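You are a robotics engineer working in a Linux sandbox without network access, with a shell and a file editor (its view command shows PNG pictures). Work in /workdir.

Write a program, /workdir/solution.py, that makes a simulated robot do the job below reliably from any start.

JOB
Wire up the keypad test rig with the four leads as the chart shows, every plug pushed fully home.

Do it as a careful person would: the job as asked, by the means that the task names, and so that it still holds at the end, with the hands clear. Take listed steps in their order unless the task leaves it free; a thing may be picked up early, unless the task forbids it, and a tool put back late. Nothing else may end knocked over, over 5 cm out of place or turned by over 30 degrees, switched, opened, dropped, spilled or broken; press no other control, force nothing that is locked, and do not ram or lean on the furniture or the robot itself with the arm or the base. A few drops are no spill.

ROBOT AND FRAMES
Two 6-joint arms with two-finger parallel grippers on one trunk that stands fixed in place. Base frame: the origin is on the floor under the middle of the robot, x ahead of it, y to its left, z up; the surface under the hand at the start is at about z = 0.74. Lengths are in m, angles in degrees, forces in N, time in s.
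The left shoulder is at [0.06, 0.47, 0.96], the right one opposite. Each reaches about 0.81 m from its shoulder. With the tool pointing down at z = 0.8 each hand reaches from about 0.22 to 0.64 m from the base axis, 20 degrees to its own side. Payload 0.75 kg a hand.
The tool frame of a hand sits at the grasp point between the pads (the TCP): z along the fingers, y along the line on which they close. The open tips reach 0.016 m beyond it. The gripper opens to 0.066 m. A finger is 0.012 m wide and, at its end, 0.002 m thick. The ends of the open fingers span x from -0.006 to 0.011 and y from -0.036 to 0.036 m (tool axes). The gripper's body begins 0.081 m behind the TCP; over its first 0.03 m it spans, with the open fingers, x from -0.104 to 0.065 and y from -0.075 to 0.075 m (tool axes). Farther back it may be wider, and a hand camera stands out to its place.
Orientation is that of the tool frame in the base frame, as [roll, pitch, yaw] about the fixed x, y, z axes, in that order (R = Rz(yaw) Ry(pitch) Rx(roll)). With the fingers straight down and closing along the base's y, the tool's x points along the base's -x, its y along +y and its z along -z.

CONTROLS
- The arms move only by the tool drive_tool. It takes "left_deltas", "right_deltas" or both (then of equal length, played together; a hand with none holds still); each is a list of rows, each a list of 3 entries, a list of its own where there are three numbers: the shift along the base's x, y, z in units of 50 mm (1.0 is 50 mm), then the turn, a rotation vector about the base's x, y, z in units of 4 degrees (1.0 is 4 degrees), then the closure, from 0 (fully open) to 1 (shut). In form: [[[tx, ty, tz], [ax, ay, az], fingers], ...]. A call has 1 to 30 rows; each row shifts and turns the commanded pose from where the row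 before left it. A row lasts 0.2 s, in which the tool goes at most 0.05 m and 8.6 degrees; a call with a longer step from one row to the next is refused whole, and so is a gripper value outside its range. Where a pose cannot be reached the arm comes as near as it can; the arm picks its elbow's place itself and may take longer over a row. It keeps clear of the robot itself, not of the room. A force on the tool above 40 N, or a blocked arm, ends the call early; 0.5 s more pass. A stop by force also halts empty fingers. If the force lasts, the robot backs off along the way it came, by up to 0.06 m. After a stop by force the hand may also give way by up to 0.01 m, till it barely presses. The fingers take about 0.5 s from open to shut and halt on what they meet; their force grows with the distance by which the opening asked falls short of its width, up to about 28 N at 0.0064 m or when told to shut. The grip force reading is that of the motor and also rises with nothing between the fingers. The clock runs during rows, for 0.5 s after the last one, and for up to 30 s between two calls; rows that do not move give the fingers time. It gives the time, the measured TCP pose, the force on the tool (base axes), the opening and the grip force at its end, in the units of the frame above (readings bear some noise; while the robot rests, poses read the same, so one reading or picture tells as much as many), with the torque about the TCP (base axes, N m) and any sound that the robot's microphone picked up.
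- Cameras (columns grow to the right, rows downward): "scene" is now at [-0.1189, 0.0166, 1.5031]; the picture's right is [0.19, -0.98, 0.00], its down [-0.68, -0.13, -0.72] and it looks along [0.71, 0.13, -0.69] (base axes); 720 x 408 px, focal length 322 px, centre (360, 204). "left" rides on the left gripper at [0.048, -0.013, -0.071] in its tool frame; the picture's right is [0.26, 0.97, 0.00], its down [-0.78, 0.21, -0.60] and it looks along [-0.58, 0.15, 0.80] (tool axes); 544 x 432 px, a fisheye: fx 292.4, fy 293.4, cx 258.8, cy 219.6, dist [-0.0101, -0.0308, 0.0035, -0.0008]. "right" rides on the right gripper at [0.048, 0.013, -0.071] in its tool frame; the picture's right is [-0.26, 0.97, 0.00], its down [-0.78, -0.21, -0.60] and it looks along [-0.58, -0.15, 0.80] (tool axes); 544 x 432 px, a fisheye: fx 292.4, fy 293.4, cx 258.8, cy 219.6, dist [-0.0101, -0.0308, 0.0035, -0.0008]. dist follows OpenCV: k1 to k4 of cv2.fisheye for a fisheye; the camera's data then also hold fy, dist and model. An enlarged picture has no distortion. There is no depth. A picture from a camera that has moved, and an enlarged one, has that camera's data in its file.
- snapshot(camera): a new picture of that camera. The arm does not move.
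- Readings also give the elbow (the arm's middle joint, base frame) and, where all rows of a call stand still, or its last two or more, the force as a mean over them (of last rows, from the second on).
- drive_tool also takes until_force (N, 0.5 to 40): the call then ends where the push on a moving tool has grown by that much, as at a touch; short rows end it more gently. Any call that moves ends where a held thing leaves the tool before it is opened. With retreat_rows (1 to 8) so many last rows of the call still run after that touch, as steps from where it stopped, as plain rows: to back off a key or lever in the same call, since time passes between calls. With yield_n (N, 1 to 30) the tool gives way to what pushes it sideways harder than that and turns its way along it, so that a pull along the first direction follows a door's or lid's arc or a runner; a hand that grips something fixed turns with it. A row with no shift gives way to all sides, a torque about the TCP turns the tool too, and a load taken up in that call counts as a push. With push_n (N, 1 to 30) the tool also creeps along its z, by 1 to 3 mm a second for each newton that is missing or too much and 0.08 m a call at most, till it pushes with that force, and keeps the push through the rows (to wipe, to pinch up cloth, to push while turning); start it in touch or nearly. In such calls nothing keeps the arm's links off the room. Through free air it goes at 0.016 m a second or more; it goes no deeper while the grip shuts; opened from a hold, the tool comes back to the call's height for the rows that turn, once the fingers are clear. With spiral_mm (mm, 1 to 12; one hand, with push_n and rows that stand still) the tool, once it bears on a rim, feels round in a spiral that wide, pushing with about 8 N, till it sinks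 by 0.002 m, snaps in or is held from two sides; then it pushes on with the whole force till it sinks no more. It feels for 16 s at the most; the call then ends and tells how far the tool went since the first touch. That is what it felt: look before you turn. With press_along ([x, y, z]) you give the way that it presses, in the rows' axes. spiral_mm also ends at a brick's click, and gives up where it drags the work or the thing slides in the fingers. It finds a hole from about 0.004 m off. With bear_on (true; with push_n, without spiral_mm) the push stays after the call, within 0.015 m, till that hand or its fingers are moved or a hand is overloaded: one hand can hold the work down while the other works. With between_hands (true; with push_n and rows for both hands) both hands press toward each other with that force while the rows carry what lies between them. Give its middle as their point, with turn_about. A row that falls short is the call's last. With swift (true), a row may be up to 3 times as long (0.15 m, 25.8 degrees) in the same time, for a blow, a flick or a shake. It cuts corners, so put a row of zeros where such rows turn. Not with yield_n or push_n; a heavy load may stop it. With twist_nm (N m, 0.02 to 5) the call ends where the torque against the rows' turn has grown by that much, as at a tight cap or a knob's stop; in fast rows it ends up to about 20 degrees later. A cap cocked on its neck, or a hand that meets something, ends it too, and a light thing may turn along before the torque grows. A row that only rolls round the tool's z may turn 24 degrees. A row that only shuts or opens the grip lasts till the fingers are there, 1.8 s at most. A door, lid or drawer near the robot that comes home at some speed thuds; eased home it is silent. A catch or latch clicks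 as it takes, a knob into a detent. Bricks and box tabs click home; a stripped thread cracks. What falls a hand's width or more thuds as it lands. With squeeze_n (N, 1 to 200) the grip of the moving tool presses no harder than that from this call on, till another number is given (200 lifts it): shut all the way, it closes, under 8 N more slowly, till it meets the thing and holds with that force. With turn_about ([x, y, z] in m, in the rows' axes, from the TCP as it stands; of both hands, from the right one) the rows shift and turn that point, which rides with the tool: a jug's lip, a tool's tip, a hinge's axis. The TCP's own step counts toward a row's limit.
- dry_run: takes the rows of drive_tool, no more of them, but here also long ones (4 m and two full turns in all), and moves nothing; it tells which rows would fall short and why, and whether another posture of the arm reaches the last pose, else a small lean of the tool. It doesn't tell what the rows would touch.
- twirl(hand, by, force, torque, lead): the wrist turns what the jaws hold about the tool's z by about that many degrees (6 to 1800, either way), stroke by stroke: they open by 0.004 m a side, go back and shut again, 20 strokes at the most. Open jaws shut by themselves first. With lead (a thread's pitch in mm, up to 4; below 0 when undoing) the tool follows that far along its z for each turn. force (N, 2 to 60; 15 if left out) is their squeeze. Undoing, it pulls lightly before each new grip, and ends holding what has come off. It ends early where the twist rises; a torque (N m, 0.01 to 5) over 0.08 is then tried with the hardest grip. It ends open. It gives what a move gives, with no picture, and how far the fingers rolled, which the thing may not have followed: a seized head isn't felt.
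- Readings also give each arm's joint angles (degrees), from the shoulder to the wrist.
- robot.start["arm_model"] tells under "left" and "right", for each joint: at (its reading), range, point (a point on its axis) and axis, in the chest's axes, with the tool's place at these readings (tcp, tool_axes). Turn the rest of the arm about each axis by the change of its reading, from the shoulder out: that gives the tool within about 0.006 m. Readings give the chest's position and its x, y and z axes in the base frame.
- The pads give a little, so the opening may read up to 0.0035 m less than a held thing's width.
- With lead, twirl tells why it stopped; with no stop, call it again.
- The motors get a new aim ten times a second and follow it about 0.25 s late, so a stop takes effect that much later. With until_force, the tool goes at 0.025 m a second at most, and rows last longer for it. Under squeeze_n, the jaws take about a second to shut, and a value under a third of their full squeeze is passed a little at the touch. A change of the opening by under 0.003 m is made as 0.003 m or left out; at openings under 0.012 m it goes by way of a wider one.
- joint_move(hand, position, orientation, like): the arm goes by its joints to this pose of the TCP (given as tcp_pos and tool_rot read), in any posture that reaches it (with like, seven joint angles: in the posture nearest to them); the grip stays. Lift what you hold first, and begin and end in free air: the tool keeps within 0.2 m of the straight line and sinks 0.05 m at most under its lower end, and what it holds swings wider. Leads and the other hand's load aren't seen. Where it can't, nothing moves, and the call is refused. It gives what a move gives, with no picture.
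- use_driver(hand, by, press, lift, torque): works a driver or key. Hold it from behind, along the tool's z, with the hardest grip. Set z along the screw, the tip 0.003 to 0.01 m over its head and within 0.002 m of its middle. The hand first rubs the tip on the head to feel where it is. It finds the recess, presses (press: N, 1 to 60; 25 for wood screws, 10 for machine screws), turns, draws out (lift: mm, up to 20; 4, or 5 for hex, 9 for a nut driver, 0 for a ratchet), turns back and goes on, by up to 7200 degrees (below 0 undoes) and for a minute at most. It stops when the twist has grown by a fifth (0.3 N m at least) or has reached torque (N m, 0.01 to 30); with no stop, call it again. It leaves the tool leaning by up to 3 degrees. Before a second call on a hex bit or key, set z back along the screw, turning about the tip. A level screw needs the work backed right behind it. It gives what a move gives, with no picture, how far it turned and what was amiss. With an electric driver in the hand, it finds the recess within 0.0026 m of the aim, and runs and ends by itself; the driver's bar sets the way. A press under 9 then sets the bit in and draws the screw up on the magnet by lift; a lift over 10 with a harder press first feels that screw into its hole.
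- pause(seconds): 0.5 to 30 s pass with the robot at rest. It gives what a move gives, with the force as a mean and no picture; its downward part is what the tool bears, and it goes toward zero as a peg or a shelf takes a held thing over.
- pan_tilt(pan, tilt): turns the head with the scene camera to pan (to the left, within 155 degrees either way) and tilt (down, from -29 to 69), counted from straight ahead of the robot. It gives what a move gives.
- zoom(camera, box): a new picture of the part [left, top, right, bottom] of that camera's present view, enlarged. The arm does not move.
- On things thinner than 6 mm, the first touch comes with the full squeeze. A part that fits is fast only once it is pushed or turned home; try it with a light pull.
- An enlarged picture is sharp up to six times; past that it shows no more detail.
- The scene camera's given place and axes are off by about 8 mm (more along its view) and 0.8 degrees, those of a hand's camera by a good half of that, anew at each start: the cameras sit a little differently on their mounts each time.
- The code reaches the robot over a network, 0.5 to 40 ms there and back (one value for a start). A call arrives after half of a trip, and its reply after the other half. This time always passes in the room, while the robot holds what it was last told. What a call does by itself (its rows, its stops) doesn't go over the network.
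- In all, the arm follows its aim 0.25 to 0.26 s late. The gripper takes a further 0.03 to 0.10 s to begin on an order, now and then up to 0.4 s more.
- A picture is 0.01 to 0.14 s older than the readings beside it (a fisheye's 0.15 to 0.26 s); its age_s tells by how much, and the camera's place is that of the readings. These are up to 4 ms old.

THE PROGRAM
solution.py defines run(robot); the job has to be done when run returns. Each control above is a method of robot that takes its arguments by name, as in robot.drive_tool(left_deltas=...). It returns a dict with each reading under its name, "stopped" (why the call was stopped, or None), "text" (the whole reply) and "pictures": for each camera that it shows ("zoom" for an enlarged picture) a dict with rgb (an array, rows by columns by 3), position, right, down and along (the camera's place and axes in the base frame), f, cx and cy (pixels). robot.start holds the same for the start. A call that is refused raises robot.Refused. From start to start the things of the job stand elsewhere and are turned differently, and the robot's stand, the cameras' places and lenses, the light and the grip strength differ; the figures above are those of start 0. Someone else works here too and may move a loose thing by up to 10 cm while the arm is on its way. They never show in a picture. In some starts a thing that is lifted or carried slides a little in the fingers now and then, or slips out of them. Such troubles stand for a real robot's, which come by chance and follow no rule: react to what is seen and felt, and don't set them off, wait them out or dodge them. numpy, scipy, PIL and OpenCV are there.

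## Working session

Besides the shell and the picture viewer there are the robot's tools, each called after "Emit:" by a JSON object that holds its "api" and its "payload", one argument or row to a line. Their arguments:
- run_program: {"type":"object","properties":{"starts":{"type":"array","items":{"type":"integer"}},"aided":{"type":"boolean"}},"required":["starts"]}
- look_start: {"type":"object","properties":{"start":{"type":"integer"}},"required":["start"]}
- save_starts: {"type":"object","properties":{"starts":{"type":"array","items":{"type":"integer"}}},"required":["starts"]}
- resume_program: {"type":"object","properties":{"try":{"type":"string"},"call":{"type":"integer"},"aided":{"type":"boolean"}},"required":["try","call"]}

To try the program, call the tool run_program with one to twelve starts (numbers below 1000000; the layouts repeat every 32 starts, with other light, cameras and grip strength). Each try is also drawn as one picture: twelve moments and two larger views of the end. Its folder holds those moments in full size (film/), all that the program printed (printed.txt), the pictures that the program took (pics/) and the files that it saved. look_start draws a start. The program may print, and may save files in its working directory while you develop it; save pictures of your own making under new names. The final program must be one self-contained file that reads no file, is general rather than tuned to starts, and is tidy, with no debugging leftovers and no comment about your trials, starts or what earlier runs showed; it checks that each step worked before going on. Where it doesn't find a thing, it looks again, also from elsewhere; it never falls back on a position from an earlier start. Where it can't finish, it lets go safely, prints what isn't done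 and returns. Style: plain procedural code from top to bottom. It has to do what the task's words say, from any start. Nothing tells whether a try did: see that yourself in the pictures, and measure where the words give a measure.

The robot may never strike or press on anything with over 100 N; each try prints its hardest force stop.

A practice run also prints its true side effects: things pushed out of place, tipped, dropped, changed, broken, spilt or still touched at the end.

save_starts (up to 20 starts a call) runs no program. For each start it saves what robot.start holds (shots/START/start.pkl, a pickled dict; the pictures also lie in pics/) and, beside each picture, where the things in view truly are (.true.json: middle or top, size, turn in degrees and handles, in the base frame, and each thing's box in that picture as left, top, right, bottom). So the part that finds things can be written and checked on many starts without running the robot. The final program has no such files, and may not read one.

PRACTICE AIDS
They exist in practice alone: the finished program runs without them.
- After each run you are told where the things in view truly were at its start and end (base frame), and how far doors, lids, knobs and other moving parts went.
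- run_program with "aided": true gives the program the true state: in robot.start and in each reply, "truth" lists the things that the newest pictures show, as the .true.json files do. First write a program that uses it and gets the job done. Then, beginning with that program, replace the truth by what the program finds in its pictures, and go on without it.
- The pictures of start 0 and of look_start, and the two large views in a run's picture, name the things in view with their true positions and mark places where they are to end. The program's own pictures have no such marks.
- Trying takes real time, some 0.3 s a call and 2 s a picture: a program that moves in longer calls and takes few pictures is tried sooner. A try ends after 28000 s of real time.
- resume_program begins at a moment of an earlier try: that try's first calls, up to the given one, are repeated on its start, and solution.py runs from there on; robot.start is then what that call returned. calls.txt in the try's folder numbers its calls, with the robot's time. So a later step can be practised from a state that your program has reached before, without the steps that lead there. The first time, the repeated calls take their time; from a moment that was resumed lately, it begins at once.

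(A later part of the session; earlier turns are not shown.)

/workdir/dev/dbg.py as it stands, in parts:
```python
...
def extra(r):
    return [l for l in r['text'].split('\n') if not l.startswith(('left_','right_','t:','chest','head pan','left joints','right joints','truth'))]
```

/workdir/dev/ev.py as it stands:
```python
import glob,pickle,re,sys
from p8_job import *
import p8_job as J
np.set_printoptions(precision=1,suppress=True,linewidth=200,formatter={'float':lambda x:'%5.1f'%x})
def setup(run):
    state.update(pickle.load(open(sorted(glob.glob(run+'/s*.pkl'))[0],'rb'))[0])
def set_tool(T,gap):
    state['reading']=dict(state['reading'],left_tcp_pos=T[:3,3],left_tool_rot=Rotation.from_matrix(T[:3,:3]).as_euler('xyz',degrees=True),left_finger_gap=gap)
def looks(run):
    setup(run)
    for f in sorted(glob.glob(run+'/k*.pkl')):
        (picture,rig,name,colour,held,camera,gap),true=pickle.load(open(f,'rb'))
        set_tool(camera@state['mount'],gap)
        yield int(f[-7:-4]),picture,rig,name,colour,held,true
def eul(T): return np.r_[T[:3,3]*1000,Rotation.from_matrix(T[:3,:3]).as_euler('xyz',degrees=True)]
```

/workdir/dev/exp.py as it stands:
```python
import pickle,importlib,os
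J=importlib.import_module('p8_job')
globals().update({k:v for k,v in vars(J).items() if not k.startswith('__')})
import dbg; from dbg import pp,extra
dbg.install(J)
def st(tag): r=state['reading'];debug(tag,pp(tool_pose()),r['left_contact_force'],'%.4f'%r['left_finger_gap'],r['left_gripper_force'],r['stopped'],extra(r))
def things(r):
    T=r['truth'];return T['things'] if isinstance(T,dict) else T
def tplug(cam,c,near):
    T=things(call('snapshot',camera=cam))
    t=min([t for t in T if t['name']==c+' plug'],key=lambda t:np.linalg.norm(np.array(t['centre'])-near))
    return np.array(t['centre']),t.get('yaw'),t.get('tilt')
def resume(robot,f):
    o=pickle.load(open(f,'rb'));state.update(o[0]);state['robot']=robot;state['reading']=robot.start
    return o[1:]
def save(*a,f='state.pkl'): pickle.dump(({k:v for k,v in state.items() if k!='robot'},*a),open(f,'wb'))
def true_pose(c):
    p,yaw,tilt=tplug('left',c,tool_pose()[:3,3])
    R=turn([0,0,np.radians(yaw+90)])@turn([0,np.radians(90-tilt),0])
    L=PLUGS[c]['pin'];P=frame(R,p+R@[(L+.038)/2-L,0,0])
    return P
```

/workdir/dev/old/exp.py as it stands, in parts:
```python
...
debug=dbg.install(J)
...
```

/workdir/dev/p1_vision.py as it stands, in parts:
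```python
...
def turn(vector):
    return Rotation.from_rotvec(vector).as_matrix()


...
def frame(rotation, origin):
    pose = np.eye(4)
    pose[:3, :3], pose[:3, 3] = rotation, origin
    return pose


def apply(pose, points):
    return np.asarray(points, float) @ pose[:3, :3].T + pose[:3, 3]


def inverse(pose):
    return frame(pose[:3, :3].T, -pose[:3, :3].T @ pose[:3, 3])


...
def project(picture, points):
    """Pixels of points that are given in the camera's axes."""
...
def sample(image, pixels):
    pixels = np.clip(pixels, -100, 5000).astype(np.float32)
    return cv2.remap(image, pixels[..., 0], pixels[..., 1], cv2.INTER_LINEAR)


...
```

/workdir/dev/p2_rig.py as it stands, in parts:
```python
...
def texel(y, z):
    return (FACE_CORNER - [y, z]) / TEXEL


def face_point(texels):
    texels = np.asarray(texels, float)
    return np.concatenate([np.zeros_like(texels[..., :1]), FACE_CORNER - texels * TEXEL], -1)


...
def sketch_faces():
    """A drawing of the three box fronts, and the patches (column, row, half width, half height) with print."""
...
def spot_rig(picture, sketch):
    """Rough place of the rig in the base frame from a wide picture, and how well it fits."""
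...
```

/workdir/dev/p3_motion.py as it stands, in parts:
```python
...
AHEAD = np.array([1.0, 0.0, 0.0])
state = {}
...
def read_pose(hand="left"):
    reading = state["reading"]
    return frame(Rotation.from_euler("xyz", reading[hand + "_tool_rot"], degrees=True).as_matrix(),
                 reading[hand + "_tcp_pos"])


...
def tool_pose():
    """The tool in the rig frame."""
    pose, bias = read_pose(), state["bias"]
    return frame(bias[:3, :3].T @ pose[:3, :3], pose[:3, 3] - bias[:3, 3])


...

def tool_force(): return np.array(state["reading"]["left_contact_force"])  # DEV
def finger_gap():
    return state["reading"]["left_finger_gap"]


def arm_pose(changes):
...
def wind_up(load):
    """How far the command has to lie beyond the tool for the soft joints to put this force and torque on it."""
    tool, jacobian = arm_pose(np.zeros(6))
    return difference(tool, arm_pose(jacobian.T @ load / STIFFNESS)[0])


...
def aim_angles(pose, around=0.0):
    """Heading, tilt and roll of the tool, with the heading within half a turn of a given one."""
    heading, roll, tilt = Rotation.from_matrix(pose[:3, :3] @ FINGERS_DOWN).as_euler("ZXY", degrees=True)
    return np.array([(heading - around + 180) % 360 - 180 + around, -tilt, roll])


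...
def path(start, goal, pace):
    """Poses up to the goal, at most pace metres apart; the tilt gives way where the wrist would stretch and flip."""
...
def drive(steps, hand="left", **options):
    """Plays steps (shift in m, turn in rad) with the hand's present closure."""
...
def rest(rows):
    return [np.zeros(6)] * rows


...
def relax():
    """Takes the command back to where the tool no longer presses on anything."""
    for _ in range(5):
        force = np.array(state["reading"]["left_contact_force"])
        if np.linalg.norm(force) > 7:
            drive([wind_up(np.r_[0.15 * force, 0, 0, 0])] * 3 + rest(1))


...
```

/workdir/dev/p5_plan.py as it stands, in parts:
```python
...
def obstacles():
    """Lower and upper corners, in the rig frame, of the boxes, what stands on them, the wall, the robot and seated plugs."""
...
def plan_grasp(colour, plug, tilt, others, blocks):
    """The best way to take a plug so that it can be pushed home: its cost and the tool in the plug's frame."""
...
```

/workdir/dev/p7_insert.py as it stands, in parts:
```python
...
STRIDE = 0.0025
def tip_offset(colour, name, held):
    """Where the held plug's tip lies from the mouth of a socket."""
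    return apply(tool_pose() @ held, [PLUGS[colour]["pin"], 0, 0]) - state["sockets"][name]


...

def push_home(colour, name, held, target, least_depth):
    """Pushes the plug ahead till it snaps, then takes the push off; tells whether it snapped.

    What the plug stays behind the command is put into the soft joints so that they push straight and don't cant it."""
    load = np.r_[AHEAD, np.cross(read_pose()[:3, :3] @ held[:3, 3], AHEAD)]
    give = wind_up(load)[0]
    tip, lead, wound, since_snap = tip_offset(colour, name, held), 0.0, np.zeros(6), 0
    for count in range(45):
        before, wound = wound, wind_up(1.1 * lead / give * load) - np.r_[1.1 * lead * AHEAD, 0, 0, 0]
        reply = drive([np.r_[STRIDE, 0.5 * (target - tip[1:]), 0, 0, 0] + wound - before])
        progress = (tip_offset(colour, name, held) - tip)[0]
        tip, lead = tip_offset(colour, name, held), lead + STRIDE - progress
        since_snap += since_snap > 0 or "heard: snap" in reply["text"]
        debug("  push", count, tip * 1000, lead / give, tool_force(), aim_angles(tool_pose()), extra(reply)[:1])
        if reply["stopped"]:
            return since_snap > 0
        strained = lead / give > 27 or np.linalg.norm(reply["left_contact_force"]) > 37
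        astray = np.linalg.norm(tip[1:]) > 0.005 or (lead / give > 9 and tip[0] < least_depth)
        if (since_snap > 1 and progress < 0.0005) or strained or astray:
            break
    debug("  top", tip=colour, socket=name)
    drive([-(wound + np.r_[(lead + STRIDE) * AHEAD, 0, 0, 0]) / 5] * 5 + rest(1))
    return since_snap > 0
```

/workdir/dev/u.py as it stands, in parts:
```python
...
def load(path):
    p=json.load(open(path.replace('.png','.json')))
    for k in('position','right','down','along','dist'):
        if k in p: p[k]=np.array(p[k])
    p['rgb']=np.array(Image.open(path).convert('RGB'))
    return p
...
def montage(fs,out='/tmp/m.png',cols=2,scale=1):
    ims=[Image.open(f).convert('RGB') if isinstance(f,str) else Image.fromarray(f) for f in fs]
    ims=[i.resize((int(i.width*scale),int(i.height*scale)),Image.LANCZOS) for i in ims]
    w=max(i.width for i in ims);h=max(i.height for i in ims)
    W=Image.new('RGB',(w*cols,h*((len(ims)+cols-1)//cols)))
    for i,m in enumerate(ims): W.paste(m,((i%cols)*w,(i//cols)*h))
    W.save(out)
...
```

```bash
cd /workdir/runs; cut -c1-220 $(ls -d 0* | tail -1)/log.txt
```

```text
  67.5    at [-45.85   0.89  -0.54]
  68.8    at [-38.83  -0.09  -0.63]
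  68.8 #001 plug red 0.82
  68.8    held [ 0.83 -0.03 -3.86] mm [ 0.    0.09 -0.12] deg
  68.8    socket 0.20 [ 0.29 -0.45]
  68.8    miss [-39.69   0.09  -0.05] [ -49.68 -168.97    0.19] mm [-40.35   1.37   0.18] deg TRUE [-40.51   0.42  -0.42   1.    89.  ]
  70.2    at [-30.69  -1.98   1.9 ]
  71.5    at [-25.52   1.    -1.57]
  72.6    at [-19.81   0.77  -1.59]
  72.6 #002 plug red 1.00
  72.6    held [ 0.64 -0.08 -3.78] mm [ 0.    0.3  -0.09] deg
  72.6    socket 0.14 [-0.09  0.5 ]
  72.6    miss [-20.     0.76  -1.53] [ -30.   -168.27   -1.49] mm [-39.93   0.22   0.05] deg TRUE [-21.5   1.   -2.    0.   90. ]
  73.8    at [-16.52  -0.04  -0.07]
  74.9    at [-12.12   0.06   0.03]
  76.0    at [-9.43 -0.39 -0.67]
  76.0 #003 plug red 1.00
  76.0    held [ 0.61 -0.09 -3.74] mm [ 0.    0.09 -0.14] deg
  76.0    socket 0.30 [0.83 1.09]
  76.0    miss [-9.97 -1.07 -1.47] [ -19.97 -170.08   -1.47] mm [-39.65   0.01  -0.05] deg TRUE [-11.5  -1.   -1.    0.   90. ]
  76.0  * lined [54.7, 60.0, 0.0, 55.3, -6.1, 17.1, 65.3] (np.float64(-54.77020810806118), np.float64(0.5614709966565977), np.float64(17.158106353029385)) call 72
  76.7    push 0 [-7.39 -0.21 -0.99] -0.03 [-12.6  15.6   4.4] [  0.17  25.88 -39.77] []
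  77.5    push 1 [-5.69 -0.71 -0.09] 0.23 [-12.4  15.8   4.2] [  0.17  25.88 -39.77] []
  78.2    push 2 [-3.07  0.19  0.66] 0.19 [-12.2  15.3   4.5] [  0.09  26.   -39.74] []
  78.9    push 3 [0.01 0.15 0.44] 0.01 [-12.3  15.4   3.5] [  0.11  25.91 -39.86] []
  79.6    push 4 [ 1.31 -0.38 -0.52] 0.38 [-14.4  17.2   4.2] [  0.22  25.84 -39.68] []
  80.3    push 5 [ 1.52 -0.48 -0.77] 1.10 [-15.4  18.7   5.3] [  0.19  25.52 -39.57] []
  81.0    push 6 [ 1.85 -0.58 -1.07] 1.79 [-17.4  18.2   5. ] [  0.08  25.34 -39.44] []
  81.7    push 7 [ 3.26 -0.21 -0.75] 2.13 [ 1.1 -4.5  1.6] [ -0.02  25.81 -39.6 ] []
  82.4    push 8 [ 3.32 -0.17 -0.89] 2.90 [-13.8  14.8   3. ] [ -0.04  25.69 -39.64] []
  83.1    push 9 [ 3.4  -0.12 -0.89] 3.66 [-11.8  10.9   2.4] [ -0.15  25.69 -39.65] []
  83.8    push 10 [ 3.64  0.04 -0.74] 4.37 [-8.   4.8  1.6] [ -0.12  25.81 -39.61] []
  84.6    push 11 [ 3.72  0.13 -0.79] 5.13 [-10.3   8.7   1.5] [ -0.04  25.69 -39.64] []
  85.3    push 12 [ 3.65  0.01 -0.66] 5.94 [-11.6   9.    0.9] [  0.1   25.72 -39.72] []
  86.0    push 13 [ 3.76  0.27 -0.61] 6.70 [-9.   5.  -0.1] [ -0.27  25.99 -39.38] []
  86.7    push 14 [ 3.78  0.04 -0.43] 7.48 [-8.4  4.3 -0.6] [ -0.05  25.9  -39.48] []
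  87.4    push 15 [ 3.74 -0.01 -0.39] 8.28 [-14.4   9.9   0.3] [  0.06  25.68 -39.63] []
  88.1    push 16 [ 3.82  0.03 -0.29] 9.04 [-13.5   6.8  -0.5] [ -0.04  25.69 -39.64] []
  88.8    push 17 [ 4.16  0.19 -0.25] 9.72 [-12.3   8.7   0.5] [ -0.02  25.81 -39.6 ] []
  89.5    push 18 [ 4.22  0.27 -0.12] 10.49 [-18.2  11.7  -0.7] [  0.01  25.65 -39.55] []
  90.2    push 19 [ 4.72  0.67 -0.05] 11.12 [-12.1   9.   -1.1] [ -0.27  26.2  -39.22] []
  91.0    push 20 [5.13 0.84 0.23] 11.77 [-9.6  0.6 -2.5] [ -0.05  26.11 -39.33] []
  91.7    push 21 [5.38 1.14 0.37] 12.48 [-17.5   9.7   0.2] [ -0.05  25.9  -39.48] []
  92.4    push 22 [6.04 1.41 0.91] 13.06 [-17.9  14.    1.8] [  0.18  26.02 -39.44] []
  93.1    push 23 [6.31 1.23 1.19] 13.77 [-26.8  22.    2.8] [  0.39  25.73 -39.41] []
  93.8    push 24 [6.47 1.22 0.99] 14.50 [-28.8  22.7   2.7] [  0.19  25.74 -39.42] []
  94.5    push 25 [7.07 0.92 0.99] 15.10 [-22.   14.3   3.9] [  0.19  25.74 -39.42] []
  95.2    push 26 [10.    1.18  1.41] 14.96 [-23.1  19.9   2.6] [  0.12  26.26 -39.37] ['heard: snap']
  95.9    push 27 [11.5   0.53  0.26] 15.28 [-29.6  25.2   3.7] [  0.3   26.14 -39.39] []
  95.9    top TRUE [ 9.49  0.42 -0.42  1.   89.  ]
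  96.5  STOP stopped in row 1 (left hand): the force on the tool passed its limit at 40 N (the readings
  96.5  * pushed True [11.68 -0.33 -0.74] [  9.  -10.3  -0.4] TRUE [ 9.5   0.42  0.    1.   90.  ]
```

```bash
cd /workdir/dev; python3 - <<'EOF'
s=open('p7_insert.py').read()
s=s[:s.index('def push_home')]+'''def push_home(colour, name, held, target, least_depth):
    """Pushes the plug ahead till it snaps, then takes the push off; tells whether it snapped.

    What the plug stays behind the command is put into the soft joints so that they push straight and don't cant it."""
    loads = np.vstack([np.eye(3), np.cross(read_pose()[:3, :3] @ held[:3, 3], np.eye(3)).T])
    give = np.column_stack([wind_up(load)[:3] for load in loads.T])
    tip, progress, push, force, since_snap = tip_offset(colour, name, held), STRIDE, 0.0, np.zeros(3), 0
    for count in range(45):
        shift, more = np.r_[progress, 0.5 * (target - tip[1:])], (STRIDE - progress) / give[0, 0] * AHEAD
        push += more[0]
        if push > 3:
            shift, more = np.zeros(3), more + np.linalg.solve(give, shift)
        reply = drive([np.r_[shift, 0, 0, 0] + wind_up(loads @ (force + more)) - wind_up(loads @ force)])
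        progress = (tip_offset(colour, name, held) - tip)[0]
        tip, force = tip_offset(colour, name, held), force + more
        since_snap += since_snap > 0 or "heard: snap" in reply["text"]
        debug("  push", count, tip * 1000, push, force, tool_force(), aim_angles(tool_pose()), extra(reply)[:1])
        if reply["stopped"]:
            return since_snap > 0
        strained = push > 27 or np.linalg.norm(tool_force()) > 37
        astray = np.linalg.norm(tip[1:]) > 0.005 or (push > 9 and tip[0] < least_depth)
        if (since_snap > 1 and progress < 0.0005) or strained or astray:
            break
    debug("  top", tip=colour, socket=name)
    easing = [wind_up(loads @ (force - share * push * AHEAD)) for share in np.linspace(0, 1, 6)]
    drive([wind_up(loads @ (0.15 * tool_force())), *np.diff(easing, axis=0)] + rest(1))
    return since_snap > 0
'''
open('p7_insert.py','w').write(s)
s=open('p3_motion.py').read()
s=s.replace('''def tool_force(): return np.array(state["reading"]["left_contact_force"])  # DEV
''','''def tool_force():
    return np.array(state["reading"]["left_contact_force"])


''')
s=s.replace('''        force = np.array(state["reading"]["left_contact_force"])
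        if np.linalg.norm(force) > 7:
            drive([wind_up(np.r_[0.15 * force, 0, 0, 0])] * 3 + rest(1))''','''        if np.linalg.norm(tool_force()) > 7:
            drive([wind_up(np.r_[0.15 * tool_force(), 0, 0, 0])] * 3 + rest(1))''')
open('p3_motion.py','w').write(s)
EOF
cd ..; cat > solution.py <<'EOF'
import sys; sys.path.insert(0,'/workdir/dev')
from exp import *
def run(robot):
    held,=resume(robot,'/workdir/runs/032_start0/c072.pkl')
    colour,name='red','5 V'
    ok=push_home(colour,name,held,np.array([0,.0003]),.003)
    debug('* pushed',ok,tip_offset(colour,name,held)*1000,tool_force(),tip=colour,socket=name)
EOF
sed -n 70,74p runs/032_start0/calls.txt
cd dev; cat > t.py <<'EOF'
from ev import *
from u import montage
import p6_plug as P
ims=[]
state.update(pickle.load(open('../runs/032_start0/c072.pkl','rb'))[0])
for f in sorted(glob.glob('../runs/032_start0/k*.pkl')):
    (picture,bias,name,colour,held,camera,gap),true=pickle.load(open(f,'rb'))
    u, v = np.round(texel(*state["sockets"][name][1:])).astype(int)
    rows, columns = np.mgrid[v - 70:v + 22, u - 50:u + 50]
    pixels = project(picture, apply(inverse(camera), face_point(np.stack([columns, rows], -1))))
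    view=sample(picture['rgb'],pixels)
    g=lambda a:cv2.resize(np.clip(a*2.,0,255).astype(np.uint8),None,fx=4,fy=4,interpolation=cv2.INTER_CUBIC)
    ims+=[cv2.resize(picture['rgb'],(400,400))[:368],g(view),g(state['face'][v - 70:v + 22, u - 50:u + 50])]
montage(ims,cols=3)
EOF
python3 t.py
```

```text
70 74.9 s drive_tool
71 76.0 s drive_tool
72 76.0 s zoom
73 76.7 s drive_tool
74 77.5 s drive_tool
```

View /tmp/m.png

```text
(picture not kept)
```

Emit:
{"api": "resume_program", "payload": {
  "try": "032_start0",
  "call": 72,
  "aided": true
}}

```text
start 0: the program ran to its end; ended at 97 s after 29 calls; force stops 0; side effects: tr red lead a is still touched; picture: runs/033_start0/film.png
truly, at the start (base frame, m): red lead middle [0.485, 0.048, 0.743]; red plug middle [0.476, 0.23, 0.746], turned 3.0 degrees; red plug middle [0.493, -0.133, 0.746], turned -177.0 degrees; yellow lead middle [0.424, 0.209, 0.743]; yellow plug middle [0.448, 0.446, 0.746], turned -6.0 degrees; yellow plug middle [0.4, -0.028, 0.746], turned 175.0 degrees; green lead middle [0.333, 0.155, 0.743]; green plug middle [0.33, 0.394, 0.746], turned 1.0 degrees; green plug middle [0.336, -0.084, 0.746], turned -179.0 degrees; blue lead middle [0.388, 0.122, 0.742]; blue plug middle [0.386, 0.395, 0.746], turned 0.0 degrees; blue plug middle [0.39, -0.151, 0.746], turned -179.0 degrees
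truly, at the end (base frame, m): red lead middle [0.431, -0.064, 0.764]; red plug middle [0.511, -0.104, 0.785], turned -89.0 degrees; red plug middle [0.479, -0.138, 0.746], turned -170.0 degrees; yellow lead middle [0.424, 0.209, 0.743]; yellow plug middle [0.448, 0.446, 0.746], turned -6.0 degrees; yellow plug middle [0.4, -0.029, 0.746], turned 175.0 degrees; green lead middle [0.333, 0.155, 0.743]; green plug middle [0.33, 0.394, 0.746], turned 1.0 degrees; green plug middle [0.336, -0.084, 0.746], turned -179.0 degrees; blue lead middle [0.388, 0.122, 0.742]; blue plug middle [0.386, 0.395, 0.746], turned 0.0 degrees; blue plug middle [0.39, -0.151, 0.746], turned -179.0 degrees; top frame middle [0.46, -0.442, 0.761], turned -90.0 degrees; green membrane middle [0.46, -0.53, 0.757], turned -90.0 degrees; parts rest middle [0.46, -0.53, 0.748], turned -90.0 degrees; wiring chart middle [0.811, 0.099, 0.99], turned -90.0 degrees
  96.8  * pushed True [11.27 -0.53 -0.25] [-8.2 10.7  2.4] TRUE [ 9.5   0.42  0.    1.   90.  ]
```

```bash
cd /workdir/runs; cut -c1-220 $(ls -d 0* | tail -1)/log.txt
```

```text
  76.7    push 0 [-7.49 -0.31 -0.99] 0.00 [0. 0. 0.] [-12.   15.8   3.5] [  0.17  25.88 -39.77] []
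  77.4    push 1 [-5.69 -0.71  0.61] 0.04 [0.04 0.   0.  ] [-13.3  16.3   4.1] [  0.17  25.88 -39.77] []
  78.1    push 2 [-2.87  0.19  0.56] 0.26 [0.26 0.   0.  ] [-12.8  15.9   4.4] [  0.09  26.   -39.74] []
  78.8    push 3 [-0.97 -0.11  0.06] 0.16 [0.16 0.   0.  ] [-13.5  15.    4.5] [  0.09  26.   -39.74] []
  79.6    push 4 [1.49 0.27 0.18] 0.35 [0.35 0.   0.  ] [-13.3  16.4   3.9] [  0.12  25.84 -39.68] []
  80.3    push 5 [ 1.93 -0.23 -0.67] 0.36 [0.36 0.   0.  ] [-16.2  18.5   5.7] [  0.29  25.52 -39.57] []
  81.0    push 6 [ 2.06 -0.76 -1.24] 1.01 [1.01 0.   0.  ] [-11.1  12.8   5.2] [  0.13  25.37 -39.52] []
  81.7    push 7 [ 2.96 -0.87 -0.98] 1.75 [1.75 0.   0.  ] [-4.7  3.   2.7] [  0.03  25.77 -39.51] []
  82.4    push 8 [ 3.02 -0.92 -1.04] 2.26 [2.26 0.   0.  ] [-10.9   9.7   2.7] [  0.14  25.56 -39.66] []
  83.3    push 9 [ 3.22 -0.54 -0.9 ] 3.03 [1.45 2.2  1.25] [-13.2  16.1   2.6] [ -0.11  25.74 -39.44] []
  84.0    push 10 [ 3.2  -0.41 -0.78] 3.75 [1.33 3.45 2.  ] [-16.5  16.4   2. ] [  0.02  25.58 -39.38] []
  84.7    push 11 [ 3.58 -0.32 -0.73] 4.54 [1.07 4.88 2.85] [-3.7 -3.4 -0.3] [  0.1   25.46 -39.4 ] []
  85.5    push 12 [ 3.59 -0.23 -0.71] 5.21 [1.53 5.3  3.18] [-15.3  15.3   1.6] [ -0.02  25.55 -39.29] []
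  86.2    push 13 [ 3.65 -0.04 -0.5 ] 5.99 [1.54 6.36 3.83] [-17.   14.8   2. ] [  0.14  25.3  -39.35] []
  86.9    push 14 [ 4.42  0.49 -0.23] 6.76 [1.94 6.87 4.19] [-7.8  4.2  0.4] [  0.3   25.45 -39.39] []
  87.6    push 15 [ 4.32  0.39 -0.23] 7.31 [4.08 4.93 3.29] [-17.1  14.6   0.9] [  0.3   25.45 -39.39] []
  88.3    push 16 [ 4.48  0.43 -0.28] 8.13 [4.85 4.93 3.37] [-17.9  16.3   2.4] [  0.28  25.33 -39.43] []
  89.2    push 17 [5.74 0.6  0.52] 8.86 [6.02 4.36 3.17] [-7.7  2.6  0.5] [  0.22  25.58 -39.36] []
  89.9    push 18 [6.07 0.62 0.79] 9.25 [9.38 0.73 1.32] [-16.6  11.7   2.5] [  0.19  25.74 -39.42] []
  90.6    push 19 [6.73 0.85 0.91] 9.93 [11.58 -1.24  0.28] [-12.5   9.5   3.6] [  0.08  26.02 -39.44] []
  91.3    push 20 [6.86 0.22 0.23] 10.52 [14.54 -4.3  -1.32] [-15.5   8.6   4.1] [  0.05  26.16 -39.79] []
  92.0    push 21 [6.91 0.1  0.09] 11.26 [15.72 -4.85 -1.59] [-17.    8.9   3.3] [ -0.07  26.04 -39.83] []
  92.8    push 22 [ 6.97  0.05 -0.08] 12.03 [16.57 -4.95 -1.61] [-21.7  16.    4.3] [ -0.33  26.08 -39.93] []
  93.5    push 23 [10.17  0.42  1.02] 12.80 [17.31 -4.9  -1.53] [-10.5   4.3   1.1] [ -0.54  26.96 -40.08] ['heard: snap']
  94.2    push 24 [11.3   0.39  0.94] 12.58 [ 23.57 -12.6   -5.54] [-13.9   4.4   2.8] [ -0.58  27.12 -40.42] []
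  94.9    push 25 [11.35  0.13  0.33] 13.01 [ 26.76 -15.96  -7.32] [-25.9  22.5   5.2] [ -0.76  27.03 -40.55] []
  94.9    top TRUE [ 9.5   0.42  0.    1.   90.  ]
  96.8  * pushed True [11.27 -0.53 -0.25] [-8.2 10.7  2.4] TRUE [ 9.5   0.42  0.    1.   90.  ]
```

```bash
cd /workdir/dev; ls ../shots/0 ../shots/0/pics; cat > t.py <<'EOF'
from ev import *
import json
state.update(pickle.load(open('../runs/032_start0/c072.pkl','rb'))[0])
for s in range(16):
    T=json.load(open(f'../shots/{s}/pics/000_scene.true.json'));T=T['things'] if isinstance(T,dict) else T
    st=pickle.load(open(f'../shots/{s}/start.pkl','rb'))
    place,_=spot_rig(st['pictures']['scene'],sketch_faces()[0])
    rig=np.array([.5255 if place[0]>.503 else .4755,min((.065,.115,.165),key=lambda y:abs(y-place[1])),.785])
    state['local']={'A':frame(np.eye(3),rig)};state['seated']={}
    blocks=obstacles();out=[]
    for c in PLUGS:
        P=sorted([t for t in T if t['name']==c+' plug'],key=lambda t:-t['centre'][1]);o=[]
        for t in P:
            R=turn(UP*np.radians(t['yaw']+90));L=PLUGS[c]['pin'];p=np.array(t['centre'])-rig+R@[(L+.038)/2-L,0,0];p[2]=-.039
            g=plan_grasp(c,frame(R,p),26,np.zeros(MAP_SIZE,np.float32),blocks)
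            o.append('(%4d,%4d,%4d %s)'%(p[0]*1000,p[1]*1000,(t['yaw']+270)%360-180,'%.1f'%g[0] if g else ' - '))
        out.append((-P[0]['centre'][0] if P else 0,c[0]+''.join(o)))
    print(s,rig[:2]*1000,' '.join(o for _,o in sorted(out)))
EOF
python3 t.py
```

```text
../shots/0:
pics
start.pkl

../shots/0/pics:
000_left.json
000_left.png
000_left.true.json
000_right.json
000_right.png
000_right.true.json
000_scene.json
000_scene.png
000_scene.true.json
0 [525.5  65.0] r( -50, 178,  93  - )( -31,-211, -87  - ) y( -76, 393,  84 1.0)(-126,-105, -95 0.0) b(-139, 342,  90 0.0)(-135,-228, -89  - ) g(-195, 340,  91 0.0)(-189,-160, -89 0.0)
1 [525.5  65.0] r( -62, 163,  95 2.2)( -26,-225, -85  - ) y(-125, 268,  97 0.0)( -60,-229, -83  - ) g(-193, 286,  92 0.0)(-179,-214, -88 1.0) b(-204, 427,  90 0.0)(-208,-144, -90 0.0)
2 [525.5  65.0] y( -14, 216,  81  - )( -91,-279, -94  - ) r( -71, 251,  95 1.4)( -24,-135, -83  - ) g(-172, 298,  99 0.0)( -93,-196, -81  - ) b(-229, 277,  96 0.0)(-173,-291, -84  - )
3 [475.5 165.0] y( -38, 219,  86  - )( -66,-281, -93 2.1) r( -81, 298,  95 1.0)( -59, -90, -80 1.4) g(-103, 227,  91 0.0)( -97,-273, -89 0.0) b(-214, 306,  90 1.4)(-212,-265, -90 1.4)
4 [525.5 115.0] r( -67, 210,  89 1.4)(-108,-177, -99 0.0) b(-124, 306,  99 0.0)( -45,-254, -76  - ) y(-124, 174,  87 0.0)(-150,-326, -93  - ) g(-161, 253,  87 0.0)(-187,-246, -93 0.0)
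5 [525.5  65.0] y( -34, 257,  87  - )( -64,-243, -93  - ) r( -92, 157,  85 0.0)(-125,-231, -95  - ) g(-152, 276,  88 0.0)(-169,-224, -92  - ) b(-262, 313,  93 1.0)(-227,-257, -87  - )
6 [525.5  65.0] g( -85, 299,  96 1.0)( -37,-199, -84  - ) y(-116, 205, 111 0.0)(-133,-274, -70  - ) r(-155, 183,  98 0.0)( -96,-201, -83  - ) b(-248, 274,  91 0.0)(-234,-296, -89  - )
7 [475.5 115.0] y( -39, 251,  85  - )(-110,-242, -91 1.0) r( -72, 166, 104 2.2)( -70,-218,-104 2.7) g( -88, 242,  79 0.0)(-182,-250,-101 0.0) b(-193, 441,  89 0.0)(-199,-130, -91 0.0)
8 [525.5 115.0] r( -33, 230,  81  - )( -96,-155, -99 1.0) y(-107, 291,  86 0.0)(-173,-203,-108 0.0) b(-218, 233, 102 0.0)(-103,-327, -78  - ) g(-212, 335, -71 0.0)(-190,-112,  91  - )
9 [475.5  65.0] r( -72, 216,  97 2.1)( -24,-171, -83  - ) g(-127, 324,  97 0.0)( -66,-172, -83 1.0) y(-141, 170,  90 0.0)(-140,-331, -90  - ) b(-163, 359,  84 0.0)(-221,-209, -96 1.4)
10 [525.5  65.0] r( -44, 135,  85 2.7)(-110,-248, -96  - ) g( -55, 214,  89 2.2)(-171,-269,-104  - ) y(-119, 229,  84 0.0)( -50,-258, -85  - ) b(-233, 212,  87 0.0)(-261,-358, -93  - )
11 [475.5  65.0] r( -57, 190,  94 2.7)( -31,-198, -86  - ) y(-115, 215,  88 0.0)(-129,-286, -92  - ) g(-168, 319,  85 0.0)(-135,-178, -86 0.0) b(-201, 257,  92 0.0)(-183,-315, -88  - )
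12 [525.5  65.0] g(-103, 209,  96 0.0)( -61,-289, -85  - ) r(-136, 115, 103 0.0)(-110,-272, -92  - ) y(-135, 202,  84 0.0)(-176,-298, -95  - ) b(-147, 389,  81 0.0)(-240,-175, -99 0.0)
13 [475.5  65.0] r( -50, 305,  88 2.7)( -62, -84, -92 2.2) g( -99, 364,  91 0.0)( -91,-136, -89 0.0) b(-114, 291,  89 0.0)(-158,-277, -95  - ) y(-154, 373,  93 0.0)(-127,-124, -78 0.0)
14 [475.5 165.0] r( -84, 185,  98 1.4)( -94,-200,-100 1.0) g(-111, 355,  85 0.0)(-152,-143, -95 0.0) y(-115, 167,  95 0.0)( -29,-322, -80  - ) b(-251, 333,  93  - )(-221,-237, -87  - )
15 [525.5  65.0] r( -20, 188,  83  - )( -29,-201, -86  - ) g( -39, 256,  82  - )(-116,-238, -99  - ) y(-156, 377,  93 0.0)(-125,-123, -87 0.0) b(-175, 448,  88 0.0)(-192,-123, -92 0.0)
```

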